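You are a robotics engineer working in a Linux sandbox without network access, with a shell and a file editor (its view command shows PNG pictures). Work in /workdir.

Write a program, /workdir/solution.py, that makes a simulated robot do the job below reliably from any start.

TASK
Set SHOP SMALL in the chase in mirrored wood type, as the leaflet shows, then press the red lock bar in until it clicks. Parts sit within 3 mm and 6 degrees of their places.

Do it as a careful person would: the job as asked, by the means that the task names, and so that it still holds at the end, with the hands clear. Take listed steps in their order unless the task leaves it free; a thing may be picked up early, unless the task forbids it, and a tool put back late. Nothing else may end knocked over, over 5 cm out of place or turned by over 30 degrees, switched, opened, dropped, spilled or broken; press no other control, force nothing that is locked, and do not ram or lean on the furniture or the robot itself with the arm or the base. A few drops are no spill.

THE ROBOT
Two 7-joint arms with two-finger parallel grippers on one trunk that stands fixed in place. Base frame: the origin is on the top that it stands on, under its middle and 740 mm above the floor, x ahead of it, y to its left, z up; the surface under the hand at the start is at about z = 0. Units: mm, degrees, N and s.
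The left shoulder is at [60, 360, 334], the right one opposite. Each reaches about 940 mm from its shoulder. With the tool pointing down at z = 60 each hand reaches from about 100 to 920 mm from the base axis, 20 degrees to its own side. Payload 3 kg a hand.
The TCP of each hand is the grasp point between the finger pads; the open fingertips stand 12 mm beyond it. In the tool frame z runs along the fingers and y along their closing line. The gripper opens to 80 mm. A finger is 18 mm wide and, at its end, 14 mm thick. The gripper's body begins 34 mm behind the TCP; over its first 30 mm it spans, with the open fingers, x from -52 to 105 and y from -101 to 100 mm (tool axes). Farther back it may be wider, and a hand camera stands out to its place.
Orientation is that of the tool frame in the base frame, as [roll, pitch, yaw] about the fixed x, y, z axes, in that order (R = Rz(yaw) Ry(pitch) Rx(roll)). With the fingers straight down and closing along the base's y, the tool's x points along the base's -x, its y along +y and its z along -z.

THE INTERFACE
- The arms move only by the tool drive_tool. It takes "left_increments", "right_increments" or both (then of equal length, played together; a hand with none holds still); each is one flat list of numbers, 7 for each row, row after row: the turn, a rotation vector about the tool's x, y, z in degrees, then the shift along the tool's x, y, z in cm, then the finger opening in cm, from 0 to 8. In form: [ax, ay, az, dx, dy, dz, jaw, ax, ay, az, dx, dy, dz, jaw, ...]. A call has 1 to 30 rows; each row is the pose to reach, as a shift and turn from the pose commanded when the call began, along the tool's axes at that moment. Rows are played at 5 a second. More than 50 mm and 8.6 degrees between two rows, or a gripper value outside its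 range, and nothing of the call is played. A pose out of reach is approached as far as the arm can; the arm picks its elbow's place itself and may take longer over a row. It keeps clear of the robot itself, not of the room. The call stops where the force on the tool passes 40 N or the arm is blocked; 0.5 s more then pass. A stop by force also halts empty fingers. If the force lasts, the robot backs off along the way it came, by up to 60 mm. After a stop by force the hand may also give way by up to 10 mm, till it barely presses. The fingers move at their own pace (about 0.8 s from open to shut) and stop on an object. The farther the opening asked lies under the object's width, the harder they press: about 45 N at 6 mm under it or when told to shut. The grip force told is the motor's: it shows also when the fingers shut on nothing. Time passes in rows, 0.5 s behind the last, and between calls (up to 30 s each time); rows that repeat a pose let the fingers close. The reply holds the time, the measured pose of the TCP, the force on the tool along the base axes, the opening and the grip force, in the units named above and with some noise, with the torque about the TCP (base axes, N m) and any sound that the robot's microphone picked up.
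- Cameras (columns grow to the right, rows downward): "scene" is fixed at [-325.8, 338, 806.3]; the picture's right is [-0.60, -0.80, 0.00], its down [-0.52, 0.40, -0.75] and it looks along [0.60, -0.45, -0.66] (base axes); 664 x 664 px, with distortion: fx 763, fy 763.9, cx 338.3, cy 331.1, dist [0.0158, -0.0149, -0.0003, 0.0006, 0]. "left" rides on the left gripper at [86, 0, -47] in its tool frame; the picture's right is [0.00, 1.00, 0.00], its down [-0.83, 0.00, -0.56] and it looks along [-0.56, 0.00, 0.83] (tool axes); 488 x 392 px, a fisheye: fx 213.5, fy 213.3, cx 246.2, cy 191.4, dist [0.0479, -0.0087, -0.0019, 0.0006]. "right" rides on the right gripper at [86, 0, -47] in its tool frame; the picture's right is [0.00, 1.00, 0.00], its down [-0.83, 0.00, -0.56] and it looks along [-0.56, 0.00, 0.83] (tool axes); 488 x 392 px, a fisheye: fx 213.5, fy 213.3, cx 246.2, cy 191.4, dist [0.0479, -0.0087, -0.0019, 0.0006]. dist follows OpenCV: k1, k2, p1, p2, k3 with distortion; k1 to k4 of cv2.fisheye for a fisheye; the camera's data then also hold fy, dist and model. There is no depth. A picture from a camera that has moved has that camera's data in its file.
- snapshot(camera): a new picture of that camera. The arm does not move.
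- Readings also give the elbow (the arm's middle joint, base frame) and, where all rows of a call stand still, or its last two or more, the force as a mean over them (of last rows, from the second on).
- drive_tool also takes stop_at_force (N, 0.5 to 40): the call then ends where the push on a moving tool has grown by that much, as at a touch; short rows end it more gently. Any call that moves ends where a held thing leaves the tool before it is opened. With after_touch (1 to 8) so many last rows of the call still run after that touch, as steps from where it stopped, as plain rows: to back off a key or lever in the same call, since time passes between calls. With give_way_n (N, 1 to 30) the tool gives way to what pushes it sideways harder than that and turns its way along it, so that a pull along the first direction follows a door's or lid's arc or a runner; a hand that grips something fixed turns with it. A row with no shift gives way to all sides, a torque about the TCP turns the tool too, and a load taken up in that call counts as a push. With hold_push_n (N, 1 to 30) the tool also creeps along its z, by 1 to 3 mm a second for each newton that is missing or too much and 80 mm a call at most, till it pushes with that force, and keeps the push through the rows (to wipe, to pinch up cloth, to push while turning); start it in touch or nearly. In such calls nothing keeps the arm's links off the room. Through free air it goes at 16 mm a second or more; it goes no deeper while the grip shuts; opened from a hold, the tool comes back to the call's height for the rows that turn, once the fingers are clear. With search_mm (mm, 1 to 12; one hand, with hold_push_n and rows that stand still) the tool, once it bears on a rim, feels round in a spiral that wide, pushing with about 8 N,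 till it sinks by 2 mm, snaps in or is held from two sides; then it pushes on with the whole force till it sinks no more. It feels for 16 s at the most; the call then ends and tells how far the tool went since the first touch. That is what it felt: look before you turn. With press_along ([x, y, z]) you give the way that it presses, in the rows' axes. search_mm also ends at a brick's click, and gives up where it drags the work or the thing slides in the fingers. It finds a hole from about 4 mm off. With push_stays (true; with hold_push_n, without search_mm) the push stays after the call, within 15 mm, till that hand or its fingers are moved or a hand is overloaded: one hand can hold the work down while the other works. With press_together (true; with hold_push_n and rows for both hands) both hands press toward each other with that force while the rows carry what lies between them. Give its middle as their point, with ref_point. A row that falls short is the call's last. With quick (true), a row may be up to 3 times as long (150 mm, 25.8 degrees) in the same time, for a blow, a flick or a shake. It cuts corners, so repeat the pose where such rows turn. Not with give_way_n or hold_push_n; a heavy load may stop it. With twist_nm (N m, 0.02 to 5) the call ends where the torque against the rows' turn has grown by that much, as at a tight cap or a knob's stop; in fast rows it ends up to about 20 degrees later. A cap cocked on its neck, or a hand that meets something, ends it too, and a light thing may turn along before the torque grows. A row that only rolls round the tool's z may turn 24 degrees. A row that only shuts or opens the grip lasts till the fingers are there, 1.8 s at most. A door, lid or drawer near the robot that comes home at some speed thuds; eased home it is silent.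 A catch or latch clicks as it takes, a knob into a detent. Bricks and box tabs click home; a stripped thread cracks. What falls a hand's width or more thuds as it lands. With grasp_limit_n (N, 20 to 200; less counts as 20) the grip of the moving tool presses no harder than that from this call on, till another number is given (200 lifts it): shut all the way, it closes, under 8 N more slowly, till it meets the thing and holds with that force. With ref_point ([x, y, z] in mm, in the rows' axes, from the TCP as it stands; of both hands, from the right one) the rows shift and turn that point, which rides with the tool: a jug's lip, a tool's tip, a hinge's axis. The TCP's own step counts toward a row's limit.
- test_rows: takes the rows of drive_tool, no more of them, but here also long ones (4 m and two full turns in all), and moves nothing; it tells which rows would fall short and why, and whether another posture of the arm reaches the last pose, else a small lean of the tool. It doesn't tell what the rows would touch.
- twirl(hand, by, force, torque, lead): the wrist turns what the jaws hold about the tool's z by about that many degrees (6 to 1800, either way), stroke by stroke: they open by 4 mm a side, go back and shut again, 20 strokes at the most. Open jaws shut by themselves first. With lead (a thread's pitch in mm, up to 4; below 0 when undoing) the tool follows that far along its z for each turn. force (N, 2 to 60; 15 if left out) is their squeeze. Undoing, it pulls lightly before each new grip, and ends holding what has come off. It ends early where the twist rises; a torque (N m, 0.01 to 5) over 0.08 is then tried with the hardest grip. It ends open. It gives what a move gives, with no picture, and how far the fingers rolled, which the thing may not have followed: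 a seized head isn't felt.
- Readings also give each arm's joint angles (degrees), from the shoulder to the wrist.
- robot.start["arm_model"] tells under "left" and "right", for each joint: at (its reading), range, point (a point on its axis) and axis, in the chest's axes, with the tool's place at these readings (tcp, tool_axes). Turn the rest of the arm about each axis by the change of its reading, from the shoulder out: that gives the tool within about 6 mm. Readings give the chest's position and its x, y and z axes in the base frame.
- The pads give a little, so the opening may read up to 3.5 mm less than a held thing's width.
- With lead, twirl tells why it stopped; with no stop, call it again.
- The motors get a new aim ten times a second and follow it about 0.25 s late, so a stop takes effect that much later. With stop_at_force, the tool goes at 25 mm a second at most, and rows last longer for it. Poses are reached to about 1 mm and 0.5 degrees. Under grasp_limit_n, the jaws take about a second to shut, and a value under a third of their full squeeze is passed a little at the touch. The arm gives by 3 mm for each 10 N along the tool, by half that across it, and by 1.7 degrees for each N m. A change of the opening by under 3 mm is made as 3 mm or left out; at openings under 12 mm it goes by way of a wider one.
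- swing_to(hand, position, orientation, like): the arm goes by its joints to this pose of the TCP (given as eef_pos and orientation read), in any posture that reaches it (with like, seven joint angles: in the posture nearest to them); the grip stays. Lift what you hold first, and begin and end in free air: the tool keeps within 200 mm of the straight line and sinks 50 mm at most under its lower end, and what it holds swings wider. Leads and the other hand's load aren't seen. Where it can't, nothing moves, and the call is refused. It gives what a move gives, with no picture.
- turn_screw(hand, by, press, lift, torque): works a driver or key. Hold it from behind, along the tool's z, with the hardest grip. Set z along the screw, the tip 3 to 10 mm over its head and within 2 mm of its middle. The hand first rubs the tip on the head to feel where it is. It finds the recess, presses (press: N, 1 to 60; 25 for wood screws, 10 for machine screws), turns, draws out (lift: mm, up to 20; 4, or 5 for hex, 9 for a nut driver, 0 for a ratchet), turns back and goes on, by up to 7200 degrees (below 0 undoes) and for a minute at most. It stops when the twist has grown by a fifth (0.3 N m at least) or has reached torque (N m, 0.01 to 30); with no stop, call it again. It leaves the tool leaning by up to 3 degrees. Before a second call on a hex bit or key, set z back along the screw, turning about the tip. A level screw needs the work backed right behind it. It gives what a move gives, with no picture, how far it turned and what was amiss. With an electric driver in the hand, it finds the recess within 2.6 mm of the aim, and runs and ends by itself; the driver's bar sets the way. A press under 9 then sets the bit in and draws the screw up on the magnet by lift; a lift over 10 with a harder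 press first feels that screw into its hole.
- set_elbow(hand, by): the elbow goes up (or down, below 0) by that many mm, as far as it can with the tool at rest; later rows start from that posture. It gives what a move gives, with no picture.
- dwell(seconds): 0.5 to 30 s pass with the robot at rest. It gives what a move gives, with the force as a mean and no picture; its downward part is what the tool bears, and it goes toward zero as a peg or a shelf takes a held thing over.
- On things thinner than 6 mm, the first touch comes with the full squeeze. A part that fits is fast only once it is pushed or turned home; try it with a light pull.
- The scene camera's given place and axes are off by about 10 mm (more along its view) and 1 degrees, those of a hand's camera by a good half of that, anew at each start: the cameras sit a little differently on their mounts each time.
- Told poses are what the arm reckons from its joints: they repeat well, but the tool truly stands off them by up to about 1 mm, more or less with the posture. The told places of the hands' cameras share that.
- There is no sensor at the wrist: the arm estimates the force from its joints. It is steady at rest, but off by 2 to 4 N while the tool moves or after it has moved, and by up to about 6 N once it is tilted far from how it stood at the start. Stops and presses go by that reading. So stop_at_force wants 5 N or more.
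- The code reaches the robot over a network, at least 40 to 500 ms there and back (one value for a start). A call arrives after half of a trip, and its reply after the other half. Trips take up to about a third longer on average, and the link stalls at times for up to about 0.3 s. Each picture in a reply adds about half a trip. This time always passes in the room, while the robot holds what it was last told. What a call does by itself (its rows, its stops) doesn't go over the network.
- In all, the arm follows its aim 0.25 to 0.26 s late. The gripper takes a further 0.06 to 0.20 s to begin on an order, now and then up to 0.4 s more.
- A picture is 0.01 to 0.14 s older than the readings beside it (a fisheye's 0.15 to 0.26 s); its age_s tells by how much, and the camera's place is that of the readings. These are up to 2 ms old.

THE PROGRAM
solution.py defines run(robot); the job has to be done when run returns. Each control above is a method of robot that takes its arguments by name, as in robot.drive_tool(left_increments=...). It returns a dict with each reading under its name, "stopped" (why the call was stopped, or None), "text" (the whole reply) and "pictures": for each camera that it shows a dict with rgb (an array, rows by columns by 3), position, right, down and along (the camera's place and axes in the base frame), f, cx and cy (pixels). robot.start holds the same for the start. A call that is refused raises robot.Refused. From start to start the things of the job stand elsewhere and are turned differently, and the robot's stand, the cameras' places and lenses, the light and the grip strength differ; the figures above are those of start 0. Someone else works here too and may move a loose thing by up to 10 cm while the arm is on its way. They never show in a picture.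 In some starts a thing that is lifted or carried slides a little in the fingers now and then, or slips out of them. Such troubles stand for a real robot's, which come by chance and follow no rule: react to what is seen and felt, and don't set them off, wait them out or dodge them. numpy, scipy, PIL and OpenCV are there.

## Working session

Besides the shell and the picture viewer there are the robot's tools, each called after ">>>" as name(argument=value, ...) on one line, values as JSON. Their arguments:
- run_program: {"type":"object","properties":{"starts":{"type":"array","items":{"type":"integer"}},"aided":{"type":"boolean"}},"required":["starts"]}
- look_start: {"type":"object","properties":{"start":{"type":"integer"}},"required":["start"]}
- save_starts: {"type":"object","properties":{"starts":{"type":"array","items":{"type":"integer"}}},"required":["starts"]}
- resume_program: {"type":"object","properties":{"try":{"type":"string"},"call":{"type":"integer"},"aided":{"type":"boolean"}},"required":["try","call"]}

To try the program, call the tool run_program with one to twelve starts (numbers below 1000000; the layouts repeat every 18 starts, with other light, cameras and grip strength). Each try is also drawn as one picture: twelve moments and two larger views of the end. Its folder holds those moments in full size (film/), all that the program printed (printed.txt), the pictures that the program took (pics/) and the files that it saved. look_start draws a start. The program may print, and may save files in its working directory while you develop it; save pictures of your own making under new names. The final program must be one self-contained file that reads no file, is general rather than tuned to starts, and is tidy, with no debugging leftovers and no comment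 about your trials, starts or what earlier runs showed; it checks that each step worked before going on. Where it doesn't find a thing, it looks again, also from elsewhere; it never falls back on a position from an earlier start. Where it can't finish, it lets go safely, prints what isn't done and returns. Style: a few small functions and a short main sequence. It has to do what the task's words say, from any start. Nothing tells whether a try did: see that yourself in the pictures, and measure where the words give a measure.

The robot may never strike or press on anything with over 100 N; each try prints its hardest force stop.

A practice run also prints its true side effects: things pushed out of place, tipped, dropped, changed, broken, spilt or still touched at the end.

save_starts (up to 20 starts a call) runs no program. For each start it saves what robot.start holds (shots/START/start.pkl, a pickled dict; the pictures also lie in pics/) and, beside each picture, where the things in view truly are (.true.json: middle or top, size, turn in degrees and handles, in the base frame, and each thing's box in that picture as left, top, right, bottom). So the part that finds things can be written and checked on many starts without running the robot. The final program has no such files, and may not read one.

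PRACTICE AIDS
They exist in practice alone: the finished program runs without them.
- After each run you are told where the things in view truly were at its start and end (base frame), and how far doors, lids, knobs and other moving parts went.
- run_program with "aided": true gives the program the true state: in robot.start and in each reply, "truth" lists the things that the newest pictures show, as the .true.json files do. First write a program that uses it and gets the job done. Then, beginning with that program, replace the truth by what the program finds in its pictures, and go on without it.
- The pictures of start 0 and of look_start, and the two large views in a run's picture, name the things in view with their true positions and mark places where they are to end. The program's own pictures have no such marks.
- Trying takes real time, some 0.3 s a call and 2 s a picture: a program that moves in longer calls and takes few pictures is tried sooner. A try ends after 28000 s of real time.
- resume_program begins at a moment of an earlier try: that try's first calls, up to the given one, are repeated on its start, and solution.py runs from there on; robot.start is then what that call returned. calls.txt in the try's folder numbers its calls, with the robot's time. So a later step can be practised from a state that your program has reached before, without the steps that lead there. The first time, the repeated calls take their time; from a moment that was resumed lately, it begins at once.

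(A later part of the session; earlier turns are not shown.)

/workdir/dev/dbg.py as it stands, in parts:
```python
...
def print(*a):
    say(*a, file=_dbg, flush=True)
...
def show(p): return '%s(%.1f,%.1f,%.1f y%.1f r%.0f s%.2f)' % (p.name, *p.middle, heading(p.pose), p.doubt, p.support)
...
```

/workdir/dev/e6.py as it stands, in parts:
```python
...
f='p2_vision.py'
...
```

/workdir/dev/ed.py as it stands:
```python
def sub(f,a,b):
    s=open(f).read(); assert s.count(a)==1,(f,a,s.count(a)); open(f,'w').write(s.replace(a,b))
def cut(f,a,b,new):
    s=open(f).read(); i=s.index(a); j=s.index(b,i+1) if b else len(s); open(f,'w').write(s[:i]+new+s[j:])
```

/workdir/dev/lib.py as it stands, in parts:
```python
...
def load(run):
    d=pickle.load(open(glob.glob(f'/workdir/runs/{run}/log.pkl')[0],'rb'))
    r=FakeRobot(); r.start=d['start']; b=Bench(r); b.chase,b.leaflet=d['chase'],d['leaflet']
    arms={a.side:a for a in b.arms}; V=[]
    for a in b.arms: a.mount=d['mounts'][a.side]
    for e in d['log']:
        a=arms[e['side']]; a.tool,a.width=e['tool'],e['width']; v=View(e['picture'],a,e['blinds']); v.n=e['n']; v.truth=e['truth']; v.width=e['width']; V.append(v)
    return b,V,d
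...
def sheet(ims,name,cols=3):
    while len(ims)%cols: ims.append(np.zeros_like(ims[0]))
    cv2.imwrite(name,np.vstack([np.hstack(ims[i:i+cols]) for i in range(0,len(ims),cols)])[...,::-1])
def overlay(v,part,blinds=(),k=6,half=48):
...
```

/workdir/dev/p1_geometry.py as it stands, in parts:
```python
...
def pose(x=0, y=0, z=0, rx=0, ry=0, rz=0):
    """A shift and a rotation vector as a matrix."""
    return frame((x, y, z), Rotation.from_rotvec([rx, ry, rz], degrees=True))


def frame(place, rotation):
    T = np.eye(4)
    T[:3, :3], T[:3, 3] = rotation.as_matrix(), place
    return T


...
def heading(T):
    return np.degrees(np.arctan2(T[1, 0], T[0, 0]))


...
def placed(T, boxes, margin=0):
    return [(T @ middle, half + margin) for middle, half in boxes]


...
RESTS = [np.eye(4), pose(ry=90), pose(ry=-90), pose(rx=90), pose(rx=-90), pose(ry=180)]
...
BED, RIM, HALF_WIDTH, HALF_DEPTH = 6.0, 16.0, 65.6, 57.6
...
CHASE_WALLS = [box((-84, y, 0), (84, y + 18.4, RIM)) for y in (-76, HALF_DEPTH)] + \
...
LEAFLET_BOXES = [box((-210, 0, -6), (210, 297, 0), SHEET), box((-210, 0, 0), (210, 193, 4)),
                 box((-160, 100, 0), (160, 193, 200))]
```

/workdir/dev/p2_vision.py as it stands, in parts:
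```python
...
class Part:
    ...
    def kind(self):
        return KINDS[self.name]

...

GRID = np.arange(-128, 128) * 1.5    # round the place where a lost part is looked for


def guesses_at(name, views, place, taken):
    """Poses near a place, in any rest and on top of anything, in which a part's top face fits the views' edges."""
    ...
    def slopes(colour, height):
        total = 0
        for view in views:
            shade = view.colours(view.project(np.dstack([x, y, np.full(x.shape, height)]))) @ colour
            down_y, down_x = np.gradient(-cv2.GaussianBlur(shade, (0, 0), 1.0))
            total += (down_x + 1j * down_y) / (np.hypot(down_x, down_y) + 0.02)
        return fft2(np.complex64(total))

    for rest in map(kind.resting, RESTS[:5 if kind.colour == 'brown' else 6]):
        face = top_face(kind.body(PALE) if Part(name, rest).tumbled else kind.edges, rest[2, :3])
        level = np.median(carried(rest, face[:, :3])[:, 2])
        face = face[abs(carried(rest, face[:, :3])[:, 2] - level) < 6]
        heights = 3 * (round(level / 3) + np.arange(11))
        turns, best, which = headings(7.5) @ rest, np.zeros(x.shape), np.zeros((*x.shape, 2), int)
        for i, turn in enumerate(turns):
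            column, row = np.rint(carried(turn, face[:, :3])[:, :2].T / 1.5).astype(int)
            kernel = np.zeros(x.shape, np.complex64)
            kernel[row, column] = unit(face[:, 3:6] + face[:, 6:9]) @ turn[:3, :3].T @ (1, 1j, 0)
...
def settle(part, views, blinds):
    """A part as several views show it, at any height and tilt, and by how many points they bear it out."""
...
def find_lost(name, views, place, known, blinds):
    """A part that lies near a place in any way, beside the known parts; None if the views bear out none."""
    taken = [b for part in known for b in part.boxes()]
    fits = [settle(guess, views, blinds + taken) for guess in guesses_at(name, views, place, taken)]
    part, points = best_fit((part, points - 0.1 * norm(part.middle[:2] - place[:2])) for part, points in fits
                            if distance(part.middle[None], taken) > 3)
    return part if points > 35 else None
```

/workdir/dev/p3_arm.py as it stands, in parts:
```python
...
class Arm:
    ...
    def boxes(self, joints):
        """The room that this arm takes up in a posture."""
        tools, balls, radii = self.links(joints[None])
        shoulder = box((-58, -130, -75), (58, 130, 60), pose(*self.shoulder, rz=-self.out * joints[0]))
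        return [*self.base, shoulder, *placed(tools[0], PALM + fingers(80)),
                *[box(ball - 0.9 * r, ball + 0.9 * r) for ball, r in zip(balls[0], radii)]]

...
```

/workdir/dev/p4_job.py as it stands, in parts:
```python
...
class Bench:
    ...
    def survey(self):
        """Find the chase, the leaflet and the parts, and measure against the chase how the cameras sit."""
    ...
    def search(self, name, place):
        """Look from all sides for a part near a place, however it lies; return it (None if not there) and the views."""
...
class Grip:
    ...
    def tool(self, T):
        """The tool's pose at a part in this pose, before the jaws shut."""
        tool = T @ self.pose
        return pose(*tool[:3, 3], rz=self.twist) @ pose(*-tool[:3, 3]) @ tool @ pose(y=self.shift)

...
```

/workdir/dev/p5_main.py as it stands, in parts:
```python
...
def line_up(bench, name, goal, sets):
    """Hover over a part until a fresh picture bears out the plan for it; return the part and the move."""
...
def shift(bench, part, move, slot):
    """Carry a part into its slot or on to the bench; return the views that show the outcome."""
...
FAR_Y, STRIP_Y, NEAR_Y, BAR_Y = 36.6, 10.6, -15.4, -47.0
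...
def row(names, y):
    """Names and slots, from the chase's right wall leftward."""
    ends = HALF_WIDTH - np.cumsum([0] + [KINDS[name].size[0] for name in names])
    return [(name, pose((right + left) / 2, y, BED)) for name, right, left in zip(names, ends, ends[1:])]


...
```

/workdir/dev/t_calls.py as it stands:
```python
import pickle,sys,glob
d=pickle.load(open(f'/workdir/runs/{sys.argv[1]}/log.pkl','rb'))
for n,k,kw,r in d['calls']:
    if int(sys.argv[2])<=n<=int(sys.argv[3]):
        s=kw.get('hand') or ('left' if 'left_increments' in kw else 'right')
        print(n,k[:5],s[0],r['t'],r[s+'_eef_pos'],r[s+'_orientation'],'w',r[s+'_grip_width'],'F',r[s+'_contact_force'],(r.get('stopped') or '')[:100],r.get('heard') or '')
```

View /tmp/m114.png

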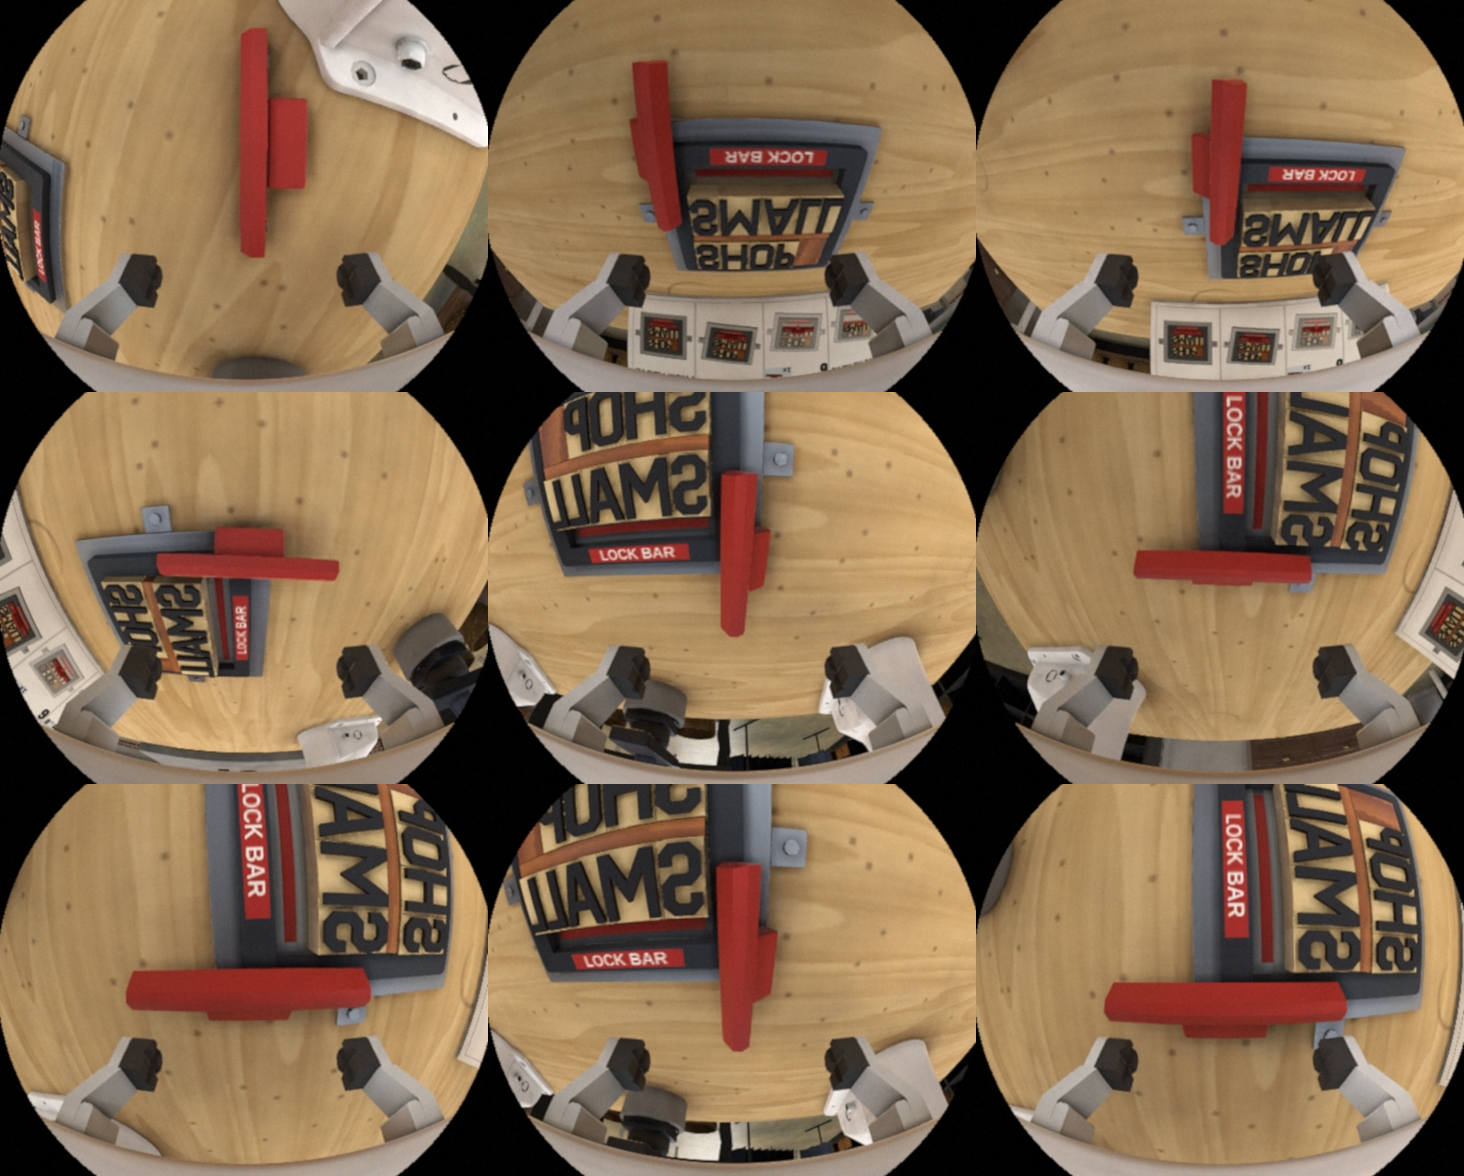

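```bash
cd /workdir/dev; sed -n 386,412p ../runs/046_start114/calls.txt | tr '\n' ';'; echo; cat x_87.py; cat > x_114.py <<'E'
def job(bench):
    bench.survey()
    print('loose', '; '.join(show(p) for p in bench.loose))
    bench.loose = []
    slots = row([*'SHOP', 'block'], FAR_Y) + [('strip', pose(0, STRIP_Y, BED))] + row('SMALL', NEAR_Y)
    bench.set = [Part(n, bench.chase @ T) for n, T in slots]
    for place in [(257, -138, 0), (250, -130, 0)]:
        bench.loose = []
        part, views = bench.search('bar', np.array(place, float))
        print([t for t in bench.robot.truth if 'bar' in t['name']])
        if part: print(part.pose.round(2).tolist(), 'foot', part.foot)
    for i in range(2):
        part, move = line_up(bench, 'bar', bench.chase @ pose(0, BAR_Y, BED), True)
        print(part.pose.round(2).tolist(), move.grip.tool(part.pose).round(2).tolist())
        shift(bench, part, move, pose(0, BAR_Y, BED))
E
./mk.sh p1_geometry.py p2_vision.py p3_arm.py p4_job.py p5_main.py dbg.py x_job.py x_114.py
```

```text
386 745.3 s drive_tool;387 745.5 s snapshot;388 750.6 s drive_tool;389 753.8 s drive_tool;390 755.7 s drive_tool;391 757.2 s drive_tool;392 759.1 s swing_to;393 760.5 s swing_to;394 762.0 s drive_tool;395 763.1 s drive_tool;396 765.7 s swing_to;397 768.1 s swing_to;398 770.4 s drive_tool;399 770.6 s snapshot;400 773.9 s swing_to;401 776.9 s swing_to;402 779.9 s swing_to;403 781.0 s drive_tool;404 781.2 s snapshot;405 784.3 s swing_to;406 785.4 s drive_tool;407 785.6 s snapshot;408 788.9 s swing_to;409 790.0 s drive_tool;410 790.2 s snapshot;411 807.0 s swing_to;412 808.2 s drive_tool;
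def job(bench):
    bench.survey()
    bench.set = [Part(n, bench.chase @ T) for n, T in row([*'SHOP', 'block'], FAR_Y) + [('strip', pose(0, STRIP_Y, BED))]]
    bench.loose = [p for p in bench.loose if norm(p.middle - bench.chase[:3, 3]) > 100]
    print([show(p) for p in bench.loose])
    bench.missed['S'] = np.array([131., 283, 12])
    fill(bench, row('SMALL', NEAR_Y - ROW_GAP)[:1])
built
```

>>> resume_program(try="046_start114", call=403, aided=true)

```text
start 114: the program ran to its end; ended at 1406 s after 297 calls; force stops 0; side effects: none; picture: runs/047_start114/film.png
truly, at the start (base frame, mm): type letter s middle [172.0, 192.0, 12.0], turned 61.0 degrees; type letter h middle [296.0, 286.0, 12.0], turned 75.0 degrees; type letter o middle [364.0, 109.0, 12.0], turned 53.0 degrees; type letter p middle [172.0, 70.0, 12.0], turned 171.0 degrees; type letter s middle [103.0, 232.0, 12.0], turned -149.0 degrees; type letter m middle [270.0, 79.0, 12.0], turned -4.0 degrees; type letter a middle [121.0, -66.0, 12.0], turned 129.0 degrees; type letter l middle [189.0, 367.0, 12.0], turned -23.0 degrees; type letter l middle [376.0, 414.0, 12.0], turned 111.0 degrees; spacing block middle [285.0, -234.0, 9.0], turned 109.0 degrees; spacing strip middle [333.0, -342.0, 9.0], turned -83.0 degrees; lock bar middle [83.0, -219.0, 10.0], turned -69.0 degrees; type setting leaflet middle [591.0, -35.0, 133.0], turned -90.0 degrees
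truly, at the end (base frame, mm): type letter s middle [367.0, -104.0, 18.0], turned 90.0 degrees; type letter h middle [366.0, -77.0, 18.0], turned 90.0 degrees; type letter o middle [366.0, -50.0, 18.0], turned 90.0 degrees; type letter p middle [366.0, -26.0, 18.0], turned -90.0 degrees; type letter s middle [314.0, -102.0, 18.0], turned 90.0 degrees; type letter m middle [314.0, -73.0, 18.0], turned -90.0 degrees; type letter a middle [314.0, -40.0, 18.0], turned -90.0 degrees; type letter l middle [314.0, -14.0, 18.0], turned -90.0 degrees; type letter l middle [314.0, 6.0, 18.0], turned -90.0 degrees; spacing block middle [366.0, 0.0, 15.0], turned 90.0 degrees; spacing strip middle [340.0, -50.0, 15.0], turned -90.0 degrees; lock bar middle [256.0, -137.0, 22.0], turned -3.0 degrees; type setting leaflet middle [591.0, -35.0, 133.0], turned -90.0 degrees
DONE
cpu 129 searches 9
```

```bash
cd /workdir/dev; cut -c1-330 ../runs/047_start114/dbg.txt; cat lib.py; cat t_drops.py
```

```text
loose 
#64 search bar [ 257. -138.    0.] 4 views from 10 None true [([256.0, -138.0, 22.0], -3.0, 127)]
[{'name': 'lock bar', 'centre': [256.0, -138.0, 22.0], 'size': [130.0, 20.0, 36.0], 'yaw': -3.0, 'tilt': 127, 'foot_top_z': [3.0, 40.0]}]
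#78 search bar [ 250. -130.    0.] 4 views from 14 None true [([256.0, -138.0, 22.0], -3.0, 127)]
[{'name': 'lock bar', 'centre': [256.0, -138.0, 22.0], 'size': [130.0, 20.0, 36.0], 'yaw': -3.0, 'tilt': 127, 'foot_top_z': [3.0, 40.0]}]
#92 search bar [ 250. -130.    0.] 4 views from 18 None true [([256.0, -138.0, 22.0], -3.0, 127)]
#197 search bar [ 310 -105] 4 views from 44 bar(255.1,-126.3,18.6 y-2.3 r0 s0.73) rest 5 true [([256.0, -138.0, 22.0], -3.0, 127)]
#213 search bar [ 255.1 -126.3   18.6] 4 views from 48 None true [([256.0, -138.0, 22.0], -3.0, 127)]
#229 search bar [ 255.1 -126.3   18.6] 4 views from 52 None true [([256.0, -138.0, 22.0], -3.0, 127)]
   #238 REFUSED swing_to it found no way there; nothing moved
   #239 REFUSED swing_to it found no way there; nothing moved
#248 search bar [ 100 -105] 4 views from 56 bar(258.0,-138.2,19.9 y177.6 r0 s0.90) rest 4 true [([256.0, -138.0, 22.0], -3.0, 127)]
[[-1.0, 0.02, -0.03, 258.61], [0.04, 0.59, -0.81, -123.64], [0.0, -0.81, -0.59, 30.43], [0.0, 0.0, 0.0, 1.0]] [[0.04, 1.0, 0.01, 257.51], [0.93, -0.04, 0.36, -149.85], [0.36, -0.0, -0.93, 23.31], [0.0, 0.0, 0.0, 1.0]]
#251 take bar(258.0,-138.2,19.9 y177.6 r0 s0.90) left 5.5 lean 21 0 0 LAY 4>4 [ 316.5 -307.2   10. ] w50
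SETBACK the bar wasn't gripped 255
#271 search bar [ 257.7 -149.5   99.9] 4 views from 61 bar(254.5,-129.1,33.6 y-2.7 r0 s0.61) rest 0 true [([256.0, -137.0, 22.0], -3.0, 127)]
[[1.0, 0.05, 0.01, 254.34], [-0.05, 1.0, 0.0, -129.11], [-0.01, -0.0, 1.0, 15.56], [0.0, 0.0, 0.0, 1.0]] [[-1.0, 0.05, -0.01, 254.64], [0.05, 1.0, -0.0, -129.02], [0.01, -0.0, -1.0, 53.06], [0.0, 0.0, 0.0, 1.0]]
#274 take bar(254.5,-129.1,33.6 y-2.7 r0 s0.61) left -1.7 lean 0 0 0 SET w12
SETBACK the bar wasn't gripped 279
#295 search bar [ 254.2 -128.8  100.2] 4 views from 66 None true [([256.0, -137.0, 22.0], -3.0, 127)]
import os
import pickle,time,sys,json,glob
exec(''.join(open(f'/workdir/dev/{f}.py').read() for f in ('p1_geometry','p2_vision','p3_arm','p4_job')))
np.set_printoptions(suppress=True,precision=1,linewidth=170)
def yaw(T): return np.degrees(np.arctan2(T[1, 0], T[0, 0]))
def show(p): return '%s(%.1f,%.1f,%.1f y%.1f r%.0f s%.2f)' % (p.name, *p.middle, yaw(p.pose), p.doubt, p.support)
class FakeRobot:
    Refused=KeyError; last={"left_contact_force":0,"right_contact_force":0}
def load(run):
    d=pickle.load(open(glob.glob(f'/workdir/runs/{run}/log.pkl')[0],'rb'))
    r=FakeRobot(); r.start=d['start']; b=Bench(r); b.chase,b.leaflet=d['chase'],d['leaflet']
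    arms={a.side:a for a in b.arms}; V=[]
    for a in b.arms: a.mount=d['mounts'][a.side]
    for e in d['log']:
        a=arms[e['side']]; a.tool,a.width=e['tool'],e['width']; v=View(e['picture'],a,e['blinds']); v.n=e['n']; v.truth=e['truth']; v.width=e['width']; V.append(v)
    return b,V,d
def draw(view,im,P,col,k,r=10):
    for p in view.project(P):
        if abs(p).max()<2000: cv2.circle(im,(int((p[0]+.5)*k*16-8),int((p[1]+.5)*k*16-8)),r,col,-1,cv2.LINE_AA,4)
def big(view,k): return cv2.resize(view.lens['rgb'],None,fx=k,fy=k,interpolation=cv2.INTER_CUBIC)
def sheet(ims,name,cols=3):
    while len(ims)%cols: ims.append(np.zeros_like(ims[0]))
    cv2.imwrite(name,np.vstack([np.hstack(ims[i:i+cols]) for i in range(0,len(ims),cols)])[...,::-1])
def overlay(v,part,blinds=(),k=6,half=48):
    c=v.project(part.middle[None])[0].astype(int); x0,y0=np.clip(c-half,0,(488-2*half,392-2*half))
    im=cv2.resize(v.lens['rgb'][y0:y0+2*half,x0:x0+2*half],None,fx=k,fy=k,interpolation=cv2.INTER_CUBIC)
    pts,pix,out=find_edges(v,part.edges(v),part.pose,2,blinds)
    pr=v.project(carried(part.pose,pts))
    for p,q,o in zip(pr,pix,out):
        ok=np.isfinite(q).all() and abs((p-q)@o)<.8
        P=tuple(((p-(x0,y0)+.5)*k).astype(int).tolist()); cv2.circle(im,P,2,(0,255,0) if ok else (255,0,0),-1)
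        if np.isfinite(q).all() and not ok: cv2.line(im,P,tuple(((q-(x0,y0)+.5)*k).astype(int).tolist()),(255,255,0),1)
    cv2.putText(im,'%s %.2f'%(part.name,part.support),(5,20),0,.6,(255,255,255),2)
    return im
NAMES={'spacing block':'block','spacing strip':'strip','lock bar':'bar'}
def true_parts(things):
    out=[]
    for t in things or []:
        n=t['name']; n=n[-1].upper() if n.startswith('type letter') else NAMES.get(n)
        if n is None: continue
        T=pose(*t['centre'],rz=t['yaw'])
        if n=='bar' and t['tilt']>45: out.append(Part(n,pose(*t['centre'][:2],0,rz=t['yaw'])@KINDS[n].resting(pose(rx=90))))
        else: out.append(Part(n,pose(*t['centre'][:2],t['foot_top_z'][0],rz=t['yaw'])))
    return out
exec(open('/workdir/dev/lib.py').read())
def tname(t): return t['name'][-1].upper() if t['name'].startswith('type letter') else NAMES.get(t['name'])
def cases(pat='027*'):
    for f in sorted(glob.glob(f'/workdir/runs/{pat}/drops.pkl')):
        run=f.split('/')[-2]; b,V,d=load(run); seen=[]
        for D in pickle.load(open(f,'rb')):
            W=[V[i] for i in D['views']]
            if not W: continue
            known=[Part(n,T) for n,T in D['known']]
            ts=[t for v in W for t in v.truth or [] if tname(t)==D['name'] and all(norm(p.middle-t['centre'])>6 for p in known) and all(norm(np.subtract(s,t['centre']))>3 for s in seen)]
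            t=min(ts,key=lambda t:norm(np.subtract(t['centre'][:2],D['spot'][:2])),default=None)
            yield run,b,D,W,known,t
            if t: seen.append(t['centre'])
if __name__=='__main__':
    ims=[]
    for run,b,D,W,known,t in cases():
        print(len(ims),run[4:],D['name'],len(W),t and (t['centre'],t['yaw'],t['tilt'],'moved %.0f'%norm(np.subtract(t['centre'][:2],D['spot'][:2]))))
        P=np.array([t['centre'] if t else D['spot']*(1,1,0)],float); v=min(W,key=lambda v:norm(v.camera[:3,3]-P)+1000*(not v.shows(P)[0]))
        c=v.project(P)[0].astype(int); h=70; x0,y0=np.clip(c-h,0,(488-2*h,392-2*h)); im=v.lens['rgb'][y0:y0+2*h,x0:x0+2*h].copy()
        cv2.putText(im,'%d %s'%(len(ims),D['name']),(2,12),0,.45,(255,255,255),1); ims.append(im)
    sheet(ims,'/tmp/a.png',8)
```

```bash
cd /workdir/dev; python t_calls.py 047_start114 248 258; python - <<'E'
exec(open('/workdir/dev/lib.py').read())
b,V,d=load('047_start114')
print(b.chase[:3,3],heading(b.chase))
T=np.array([[-1.0, 0.02, -0.03, 258.61], [0.04, 0.59, -0.81, -123.64], [0.0, -0.81, -0.59, 30.43], [0.0, 0.0, 0.0, 1.0]]); T=frame(T[:3,3],Rotation.from_matrix(T[:3,:3]))
p=Part('bar',T); print(p.foot)
sheet([overlay(V[i],p,k=3,half=85) for i in (56,57,58,59,60,14)],'/tmp/a.png')
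E
```

```text
249 swing l 1317.0 [257.8, -149.8, 63.0] [-179.8, -21.0, 87.6] w 79.8 F [0.2, -1.9, 1.2]  
250 drive l 1318.2 [257.4, -149.9, 63.2] [-179.9, -20.9, 87.7] w 79.8 F [0.4, -1.8, 1.2]  
252 drive l 1322.3 [257.2, -150.0, 53.4] [-179.9, -20.9, 87.7] w 61.9 F [0.0, -0.7, 0.8]  
253 drive l 1324.6 [257.9, -150.5, 41.8] [179.9, -21.2, 87.5] w 61.9 F [1.0, -1.2, 1.6] stopped in row 8 (left hand): the force on the tool changed by as much as was asked; the commanded p 
254 drive l 1326.1 [257.6, -150.2, 42.1] [179.8, -21.1, 87.5] w 61.9 F [0.9, -1.4, 2.1]  
255 drive l 1327.6 [257.7, -149.6, 82.5] [179.8, -21.1, 87.5] w 61.9 F [0.5, -2.4, 1.7]  
256 drive l 1329.1 [257.9, -149.7, 82.4] [179.8, -21.1, 87.5] w 61.9 F [0.4, -2.2, 1.6]  
257 drive l 1330.2 [257.7, -149.5, 99.9] [179.8, -21.1, 87.5] w 61.9 F [1.1, -1.8, 0.7]  
258 swing l 1333.2 [257.5, -149.6, 120.0] [-179.9, 0.0, 179.9] w 61.9 F [0.8, -1.9, 0.0]  
[329.9 -49.9   0. ] -90.13153389766092
4.366717858452667
```

View /tmp/a.png

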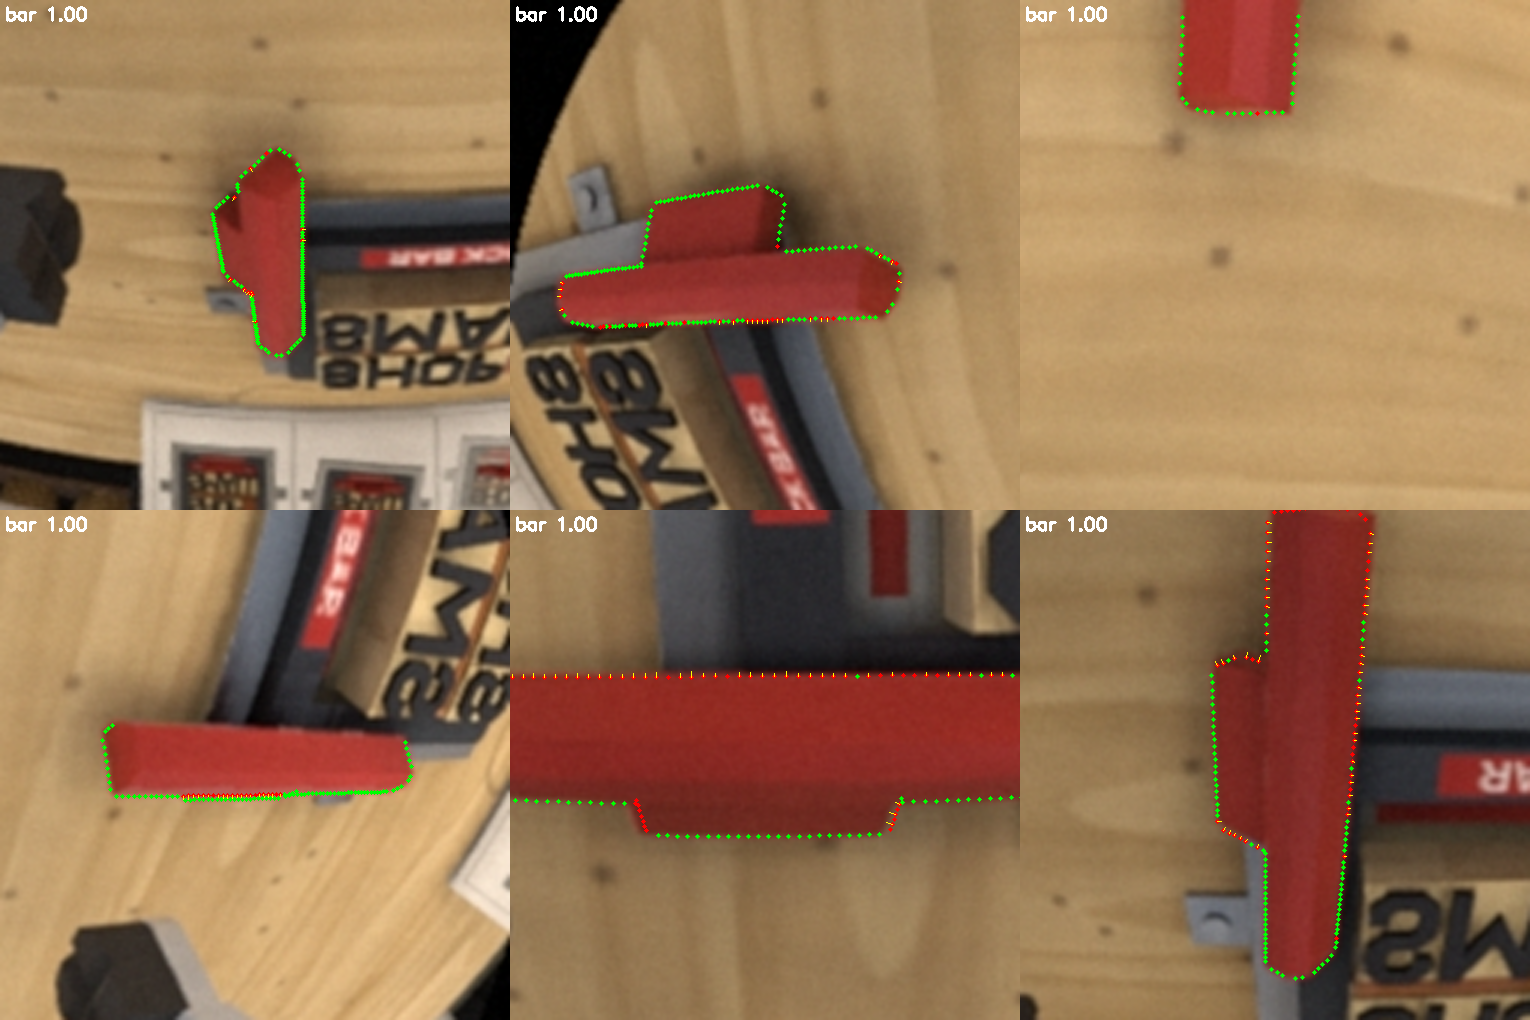

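```bash
cd /workdir/dev; cat x_drop.py; cat t_reg.py; ls ../runs/*/drops.pkl | cut -d/ -f3 | cut -c1-3 | uniq -c | tr '\n' ' '
```

```text
def job(bench):
    bench.survey()
    rng = np.random.default_rng(int(abs(bench.chase[0,3]*1000+bench.chase[1,3]*777)))
    slots=row([*'SHOP','block'], FAR_Y)
    for name, slot in slots[:2]: set_part(bench, name, slot)
    names=[*'OPSMALL','block','strip','bar']; rng.shuffle(names)
    drops=[]; dropped=[]
    for name in names:
        try:
            if not any(p.name==name for p in bench.loose): continue
            part=bench.find(name)
            move=plan_setting(bench,part,bench.chase@pose(0,0,BED)) if part.pose[2,2]>.7 else (pickups(bench,part,[g for g in laying_grips(part.kind) if from_above(g,part.pose)]) or [None])[0]
            if move is None: continue
            arm=move.arm; bench.travel(arm,move.start)
            v=bench.snap(arm,80); q=refit(part,v,[])
            if q.support<.5: continue
            part.pose=q.pose
            take(bench,part,move); held=inv(move.grip.pose)
            for _ in range(10):
                at=carried(bench.chase,np.array([[rng.uniform(-150,150),rng.uniform(-140,60),0]]))[0]
                if all(norm(at[:2]-d[:2])>60 for d in dropped): break
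            for _ in range(30):
                T=pose(*at[:2],rng.uniform(85,100),rz=rng.uniform(0,360))@pose(rx=rng.uniform(-22,22),ry=rng.uniform(-50,50))@DOWN
                j,c=arm.postures(T[None],bench.tall(arm),0)
                if c[0]<3: break
            arm.drive([raised(arm.tool,50)])
            bench.travel(arm,j[0],carried(held,part.kind.skin))
            a=rng.uniform(0,6.28); arm.drive([pose(40*np.cos(a),40*np.sin(a))@arm.tool],jaw=min(80,move.grip.width+30),step=15,rest=2)
            spot=arm.tool[:3,3].copy(); dropped.append(spot)
            arm.drive([raised(arm.tool,30)])
            first=len(LOG)
            tools=[hand_at(*spot[:2],z,turn) for z in (120,200) for turn in (0,90,180,270)]
            views=list(itertools.islice(bench.views(arm,tools),4))
            drops.append(dict(name=name,spot=spot,views=list(range(first,len(LOG))),known=[(p.name,p.pose) for p in bench.loose+bench.set]))
            pickle.dump(drops,open('drops.pkl','wb'))
        except Setback as e:
            print('SETBACK',name,e); let_go(bench)
import os; os.environ['OMP_NUM_THREADS']=os.environ['OPENBLAS_NUM_THREADS']='1'
exec(open('/workdir/dev/lib.py').read())
cv2.setNumThreads(1)
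from multiprocessing import Pool
def one(run):
    b,V,d=load(run); out=[]
    for v in V:
        if v.width<70 or not v.truth: continue
        odd=[t for t in v.truth if t['tilt']>5 and t['name'].startswith(('type letter','spacing'))]
        T=[p for p in true_parts([t for t in v.truth if t not in odd]) if p.pose[2,3]<3 or p.name=='bar' and p.middle[2]<19]
        b.set=[p for p in true_parts([t for t in v.truth if t not in odd]) if p.pose[2,3]>3 and abs((inv(b.chase)@p.pose)[:2,3]).max()<66]
        F=find_parts(v,b.blinds())
        for p in T:
            s=v.camera[:3,3]-p.middle; doubt=s@s/s[2]; shown=v.shows(carried(p.pose,p.kind.cloud[::7]),b.blinds()).mean()
            m=[f for f in F if norm(f.middle-p.middle)<12 and f.name==p.name]
            F=[f for f in F if f not in m]
            if shown>.98: out.append((run,v.n,p.name,doubt,m[0].support if m else 0,norm((m[0].middle-p.middle)[:2]) if m else 0,abs((heading(m[0].pose)-heading(p.pose)+90)%180-90) if m else 0))
        out+=[(run,v.n,'FP'+f.name,f.doubt,f.support,*f.middle[:2]) for f in F if min([norm(f.middle[:2]-t['centre'][:2]) for t in v.truth if t['name'][-1].upper()==f.name or NAMES.get(t['name'])==f.name]+[99])>12]
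    return out
if __name__=='__main__':
    runs=sorted(os.path.basename(os.path.dirname(f)) for pat in (sys.argv[1:] or ['02[14]*']) for f in glob.glob(f'/workdir/runs/{pat}/log.pkl'))
    R=sum(Pool(2).map(one,runs,1),[]); pickle.dump(R,open('/tmp/reg.pkl','wb'))
    for grp in ('SHOPMAL',('block',),('strip',),('bar',)):
        for lo,hi in ((0,200),(200,400),(400,600),(600,900)):
            r=np.array([x[4:] for x in R if x[2] in grp and lo<=x[3]<hi]).reshape(-1,3); ok=r[:,0]>0
            if ok.any(): print(grp,lo,'n',len(r),'recall %.3f'%ok.mean(),'support %.2f p5 %.2f'%(r[ok,0].mean(),np.percentile(r[ok,0],5)),'err p95 %.1f %.1f'%tuple(np.percentile(r[ok,1:],95,axis=0)))
    print('missed near',[x[:3]+(round(x[3]),) for x in R if x[2][:2]!='FP' and x[3]<250 and x[4]==0])
    FP=[x for x in R if x[2][:2]=='FP']; print(len(FP),'FP',[(x[0][4:],x[1],x[2][2:],round(x[3]),round(x[4],2)) for x in FP if x[4]>.55 or x[3]<500])
      6 027      12 028      12 029      11 030      12 033      12 034      12 035       3 037       1 039       2 040       4 043       3 044       4 045       1 047 
```

```bash
cd /workdir/dev; cat > t_114.py <<'E'
exec(open('/workdir/dev/lib.py').read())
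b,V,d=load('047_start114')
T=np.array([[-1.0, 0.02, -0.03, 258.61], [0.04, 0.59, -0.81, -123.64], [0.0, -0.81, -0.59, 30.43], [0.0, 0.0, 0.0, 1.0]]); T=frame(T[:3,3],Rotation.from_matrix(T[:3,:3]))
tilt=lambda T:np.degrees(np.arccos(T[2,2]))
for D in pickle.load(open('/workdir/runs/047_start114/drops.pkl','rb')):
    W=[V[i] for i in D['views']]; known=[Part(n,X) for n,X in D['known']]
    blinds = placed(b.leaflet, LEAFLET_BOXES, 6) + placed(b.chase, CHASE_WALLS); taken=[x for p in known for x in p.boxes()]
    t=time.time(); p=find_lost('bar',W,D['spot'],known,blinds); t=time.time()-t
    q,pts=settle(Part('bar',T),W,blinds+taken)
    print(D['views'][0],D['spot'],p and show(p)+' tilt %.0f'%tilt(p.pose),'%.0fs'%t,'| from truth',show(q),'tilt %.0f pts %.0f foot %.1f'%(tilt(q.pose),pts,q.foot))
    if len(sys.argv)>1:
        fits=[settle(g,W,blinds+taken) for g in guesses_at('bar',W,D['spot'],taken)]
        for g,pt in sorted(fits,key=lambda f:-f[0].support)[:4]: print('     ',show(g),'%.0f %.0f'%(tilt(g.pose),pt))
E
python t_114.py v
```

```text
10 [ 257. -138.    0.] None 11s | from truth bar(256.4,-137.6,21.0 y177.5 r0 s0.86) tilt 126 pts 356 foot 5.4
      bar(256.4,-128.8,35.3 y-2.5 r0 s0.51) 10 0
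      bar(256.4,-128.8,35.3 y177.5 r0 s0.51) 10 0
      bar(242.9,-129.0,35.4 y-2.2 r0 s0.50) 2 0
      bar(242.9,-129.0,35.4 y177.8 r0 s0.50) 2 0
14 [ 250. -130.    0.] None 11s | from truth bar(256.2,-137.8,20.8 y177.5 r0 s0.91) tilt 126 pts 387 foot 5.3
      bar(256.5,-131.4,20.3 y177.8 r0 s0.51) 169 0
      bar(256.5,-131.4,20.3 y-2.2 r0 s0.51) 169 0
      bar(256.6,-128.3,34.9 y-2.3 r0 s0.51) 14 0
      bar(256.6,-128.3,34.9 y177.7 r0 s0.51) 14 0
18 [ 250. -130.    0.] None 11s | from truth bar(256.6,-137.8,20.4 y177.5 r0 s0.85) tilt 126 pts 350 foot 4.9
      bar(262.2,-43.6,13.2 y89.8 r0 s0.59) 4 -0
      bar(262.2,-43.6,13.2 y-90.2 r0 s0.59) 4 -0
      bar(256.4,-130.0,20.5 y177.8 r0 s0.56) 178 0
      bar(256.4,-130.0,20.5 y-2.2 r0 s0.56) 178 0
44 [ 310 -105] bar(255.1,-126.3,18.6 y-2.3 r0 s0.73) tilt 151 11s | from truth bar(256.0,-137.8,21.3 y177.7 r0 s0.85) tilt 126 pts 381 foot 5.7
      bar(255.1,-126.3,18.6 y177.7 r0 s0.73) 151 232
      bar(255.1,-126.3,18.6 y-2.3 r0 s0.73) 151 233
      bar(244.4,-125.9,18.6 y177.8 r0 s0.67) 151 188
      bar(244.4,-125.9,18.6 y-2.2 r0 s0.67) 151 188
48 [ 255.1 -126.3   18.6] None 12s | from truth bar(256.1,-137.2,21.6 y177.6 r0 s0.95) tilt 127 pts 378 foot 5.9
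      bar(256.4,-126.6,35.7 y-2.2 r0 s0.55) 24 0
      bar(256.4,-126.6,35.7 y177.8 r0 s0.55) 24 0
      bar(256.2,-137.2,21.0 y-2.5 r0 s0.47) 126 0
      bar(256.2,-137.2,21.0 y177.5 r0 s0.47) 126 0
52 [ 255.1 -126.3   18.6] None 12s | from truth bar(255.9,-137.1,21.8 y177.5 r0 s0.97) tilt 127 pts 390 foot 6.2
      bar(256.4,-126.6,36.1 y-2.3 r0 s0.57) 24 0
      bar(256.4,-126.6,36.1 y177.7 r0 s0.57) 24 0
      bar(267.3,-137.6,21.7 y-2.3 r0 s0.57) 126 0
      bar(267.3,-137.6,21.7 y177.7 r0 s0.57) 126 0
56 [ 100 -105] bar(258.0,-138.2,19.9 y177.6 r0 s0.90) tilt 126 12s | from truth bar(257.8,-138.2,20.3 y177.5 r0 s0.90) tilt 127 pts 304 foot 4.6
      bar(258.0,-138.2,19.9 y-2.4 r0 s0.90) 126 295
      bar(258.0,-138.2,19.9 y177.6 r0 s0.90) 126 296
      bar(258.2,-127.4,17.7 y177.7 r0 s0.64) 157 167
      bar(258.2,-127.4,17.7 y-2.3 r0 s0.64) 157 165
61 [ 257.7 -149.5   99.9] bar(254.5,-129.1,33.6 y-2.7 r0 s0.61) tilt 0 12s | from truth bar(256.0,-136.8,20.5 y177.1 r0 s0.87) tilt 126 pts 389 foot 5.0
      bar(254.5,-129.1,33.6 y-2.7 r0 s0.61) 0 193
      bar(254.5,-129.1,33.6 y177.3 r0 s0.61) 0 189
      bar(256.3,-136.1,18.8 y-2.8 r0 s0.55) 93 0
      bar(256.3,-136.1,18.8 y177.2 r0 s0.55) 93 0
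66 [ 254.2 -128.8  100.2] None 12s | from truth bar(256.1,-137.0,20.7 y177.1 r0 s0.87) tilt 126 pts 359 foot 5.2
      bar(265.6,-126.4,17.4 y-2.7 r0 s0.56) 152 0
      bar(265.6,-126.4,17.4 y177.3 r0 s0.56) 152 0
      bar(257.4,-127.5,34.8 y-2.7 r0 s0.51) 14 0
      bar(257.4,-127.5,34.8 y177.3 r0 s0.51) 14 0
```

```bash
cd /workdir/dev; python - <<'E'
from ed import *
f='p2_vision.py'
sub(f,"""    for rest in map(kind.resting, RESTS[:5 if kind.colour == 'brown' else 6]):
""","""    propped = [pose(rx=roll) for roll in (-135, -45, 45, 135) if name in ('strip', 'bar')]
    for rest in map(kind.resting, RESTS[:5 if kind.colour == 'brown' else 6] + propped):
""")
E
python t_114.py
```

```text
10 [ 257. -138.    0.] bar(266.0,-138.1,20.7 y177.5 r0 s0.63) tilt 126 17s | from truth bar(256.4,-137.6,21.0 y177.5 r0 s0.86) tilt 126 pts 356 foot 5.4
14 [ 250. -130.    0.] bar(267.8,-138.4,20.4 y177.5 r0 s0.62) tilt 126 18s | from truth bar(256.2,-137.8,20.8 y177.5 r0 s0.91) tilt 126 pts 387 foot 5.3
18 [ 250. -130.    0.] bar(266.2,-138.4,19.7 y177.4 r0 s0.63) tilt 126 18s | from truth bar(256.6,-137.8,20.4 y177.5 r0 s0.85) tilt 126 pts 350 foot 4.9
44 [ 310 -105] bar(255.1,-126.3,18.6 y-2.3 r0 s0.73) tilt 151 18s | from truth bar(256.0,-137.8,21.3 y177.7 r0 s0.85) tilt 126 pts 381 foot 5.7
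48 [ 255.1 -126.3   18.6] None 18s | from truth bar(256.1,-137.2,21.6 y177.6 r0 s0.95) tilt 127 pts 378 foot 5.9
52 [ 255.1 -126.3   18.6] None 18s | from truth bar(255.9,-137.1,21.8 y177.5 r0 s0.97) tilt 127 pts 390 foot 6.2
56 [ 100 -105] bar(258.0,-138.2,19.9 y177.6 r0 s0.90) tilt 126 17s | from truth bar(257.8,-138.2,20.3 y177.5 r0 s0.90) tilt 127 pts 304 foot 4.6
61 [ 257.7 -149.5   99.9] bar(269.3,-137.4,20.3 y177.2 r0 s0.63) tilt 126 19s | from truth bar(256.0,-136.8,20.5 y177.1 r0 s0.87) tilt 126 pts 389 foot 5.0
66 [ 254.2 -128.8  100.2] bar(265.1,-137.6,20.2 y177.1 r0 s0.61) tilt 126 18s | from truth bar(256.1,-137.0,20.7 y177.1 r0 s0.87) tilt 126 pts 359 foot 5.2
```

```bash
cd /workdir/dev; python - <<'E'
from ed import *
f='p2_vision.py'
sub(f,"""    fits = [settle(guess, views, blinds + taken) for guess in guesses_at(name, views, place, taken)]
""","""    fits = [settle(guess, views, blinds + taken) for guess in guesses_at(name, views, place, taken)]
    if name in LONG:    # their sides fit as well where their ends don't
        fits += [settle(Part(name, part.pose @ pose(x)), views, blinds + taken) for x in (-16, -8, 8, 16)
                 for part, _ in sorted(fits, key=lambda f: -f[0].support)[:12]]
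""")
sub(f,"if name in ('strip', 'bar')]","if name in LONG]")
sub(f,"""GRID = np.arange(-128, 128) * 1.5    # round the place where a lost part is looked for
""","""GRID = np.arange(-128, 128) * 1.5    # round the place where a lost part is looked for
LONG = ('strip', 'bar')
""")
E
python t_114.py; cat t_g.py | head -30
```

```text
10 [ 257. -138.    0.] bar(256.4,-137.6,21.0 y-2.5 r0 s0.88) tilt 126 21s | from truth bar(256.4,-137.6,21.0 y177.5 r0 s0.86) tilt 126 pts 356 foot 5.4
14 [ 250. -130.    0.] bar(256.2,-137.8,20.7 y177.5 r0 s0.91) tilt 126 22s | from truth bar(256.2,-137.8,20.8 y177.5 r0 s0.91) tilt 126 pts 387 foot 5.3
18 [ 250. -130.    0.] bar(256.6,-137.8,20.4 y177.5 r0 s0.84) tilt 126 21s | from truth bar(256.6,-137.8,20.4 y177.5 r0 s0.85) tilt 126 pts 350 foot 4.9
44 [ 310 -105] bar(255.1,-126.3,18.6 y-2.3 r0 s0.73) tilt 151 20s | from truth bar(256.0,-137.8,21.3 y177.7 r0 s0.85) tilt 126 pts 381 foot 5.7
48 [ 255.1 -126.3   18.6] bar(256.1,-137.2,21.6 y-2.4 r0 s0.95) tilt 127 21s | from truth bar(256.1,-137.2,21.6 y177.6 r0 s0.95) tilt 127 pts 378 foot 5.9
52 [ 255.1 -126.3   18.6] bar(255.9,-137.1,21.8 y-2.5 r0 s0.98) tilt 127 21s | from truth bar(255.9,-137.1,21.8 y177.5 r0 s0.97) tilt 127 pts 390 foot 6.2
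56 [ 100 -105] bar(257.8,-138.1,20.1 y177.5 r0 s0.93) tilt 127 20s | from truth bar(257.8,-138.2,20.3 y177.5 r0 s0.90) tilt 127 pts 304 foot 4.6
61 [ 257.7 -149.5   99.9] bar(256.0,-136.8,20.5 y177.1 r0 s0.87) tilt 126 22s | from truth bar(256.0,-136.8,20.5 y177.1 r0 s0.87) tilt 126 pts 389 foot 5.0
66 [ 254.2 -128.8  100.2] bar(256.1,-137.0,20.7 y177.1 r0 s0.87) tilt 126 22s | from truth bar(256.1,-137.0,20.7 y177.1 r0 s0.87) tilt 126 pts 359 foot 5.2
exec(open('/workdir/dev/lib.py').read())
for n in ('L','M','S','block','strip','bar'):
    k=KINDS[n]; t=time.time(); s=''
    for r in (0,1,3,5):
        for a in [*k.next_rests(r),r]:
            G=laying_grips(k,r,a); s+=' %d>%d:%d'%(r,a,len(G))
            if G and a!=r:
                g=G[0]; L=lambda T:np.degrees(np.arccos(-(T@g.pose)[2,2])); s+='(c%.1f w%d %.0f/%.0f tip%.0f)'%(g.cost,g.width,L(k.resting(RESTS[r])),L(g.let_go),apart(g.let_go,k.resting(RESTS[a]))[1])
    print(n,len(all_grips(k)),s,'%.0fs'%(time.time()-t))
```

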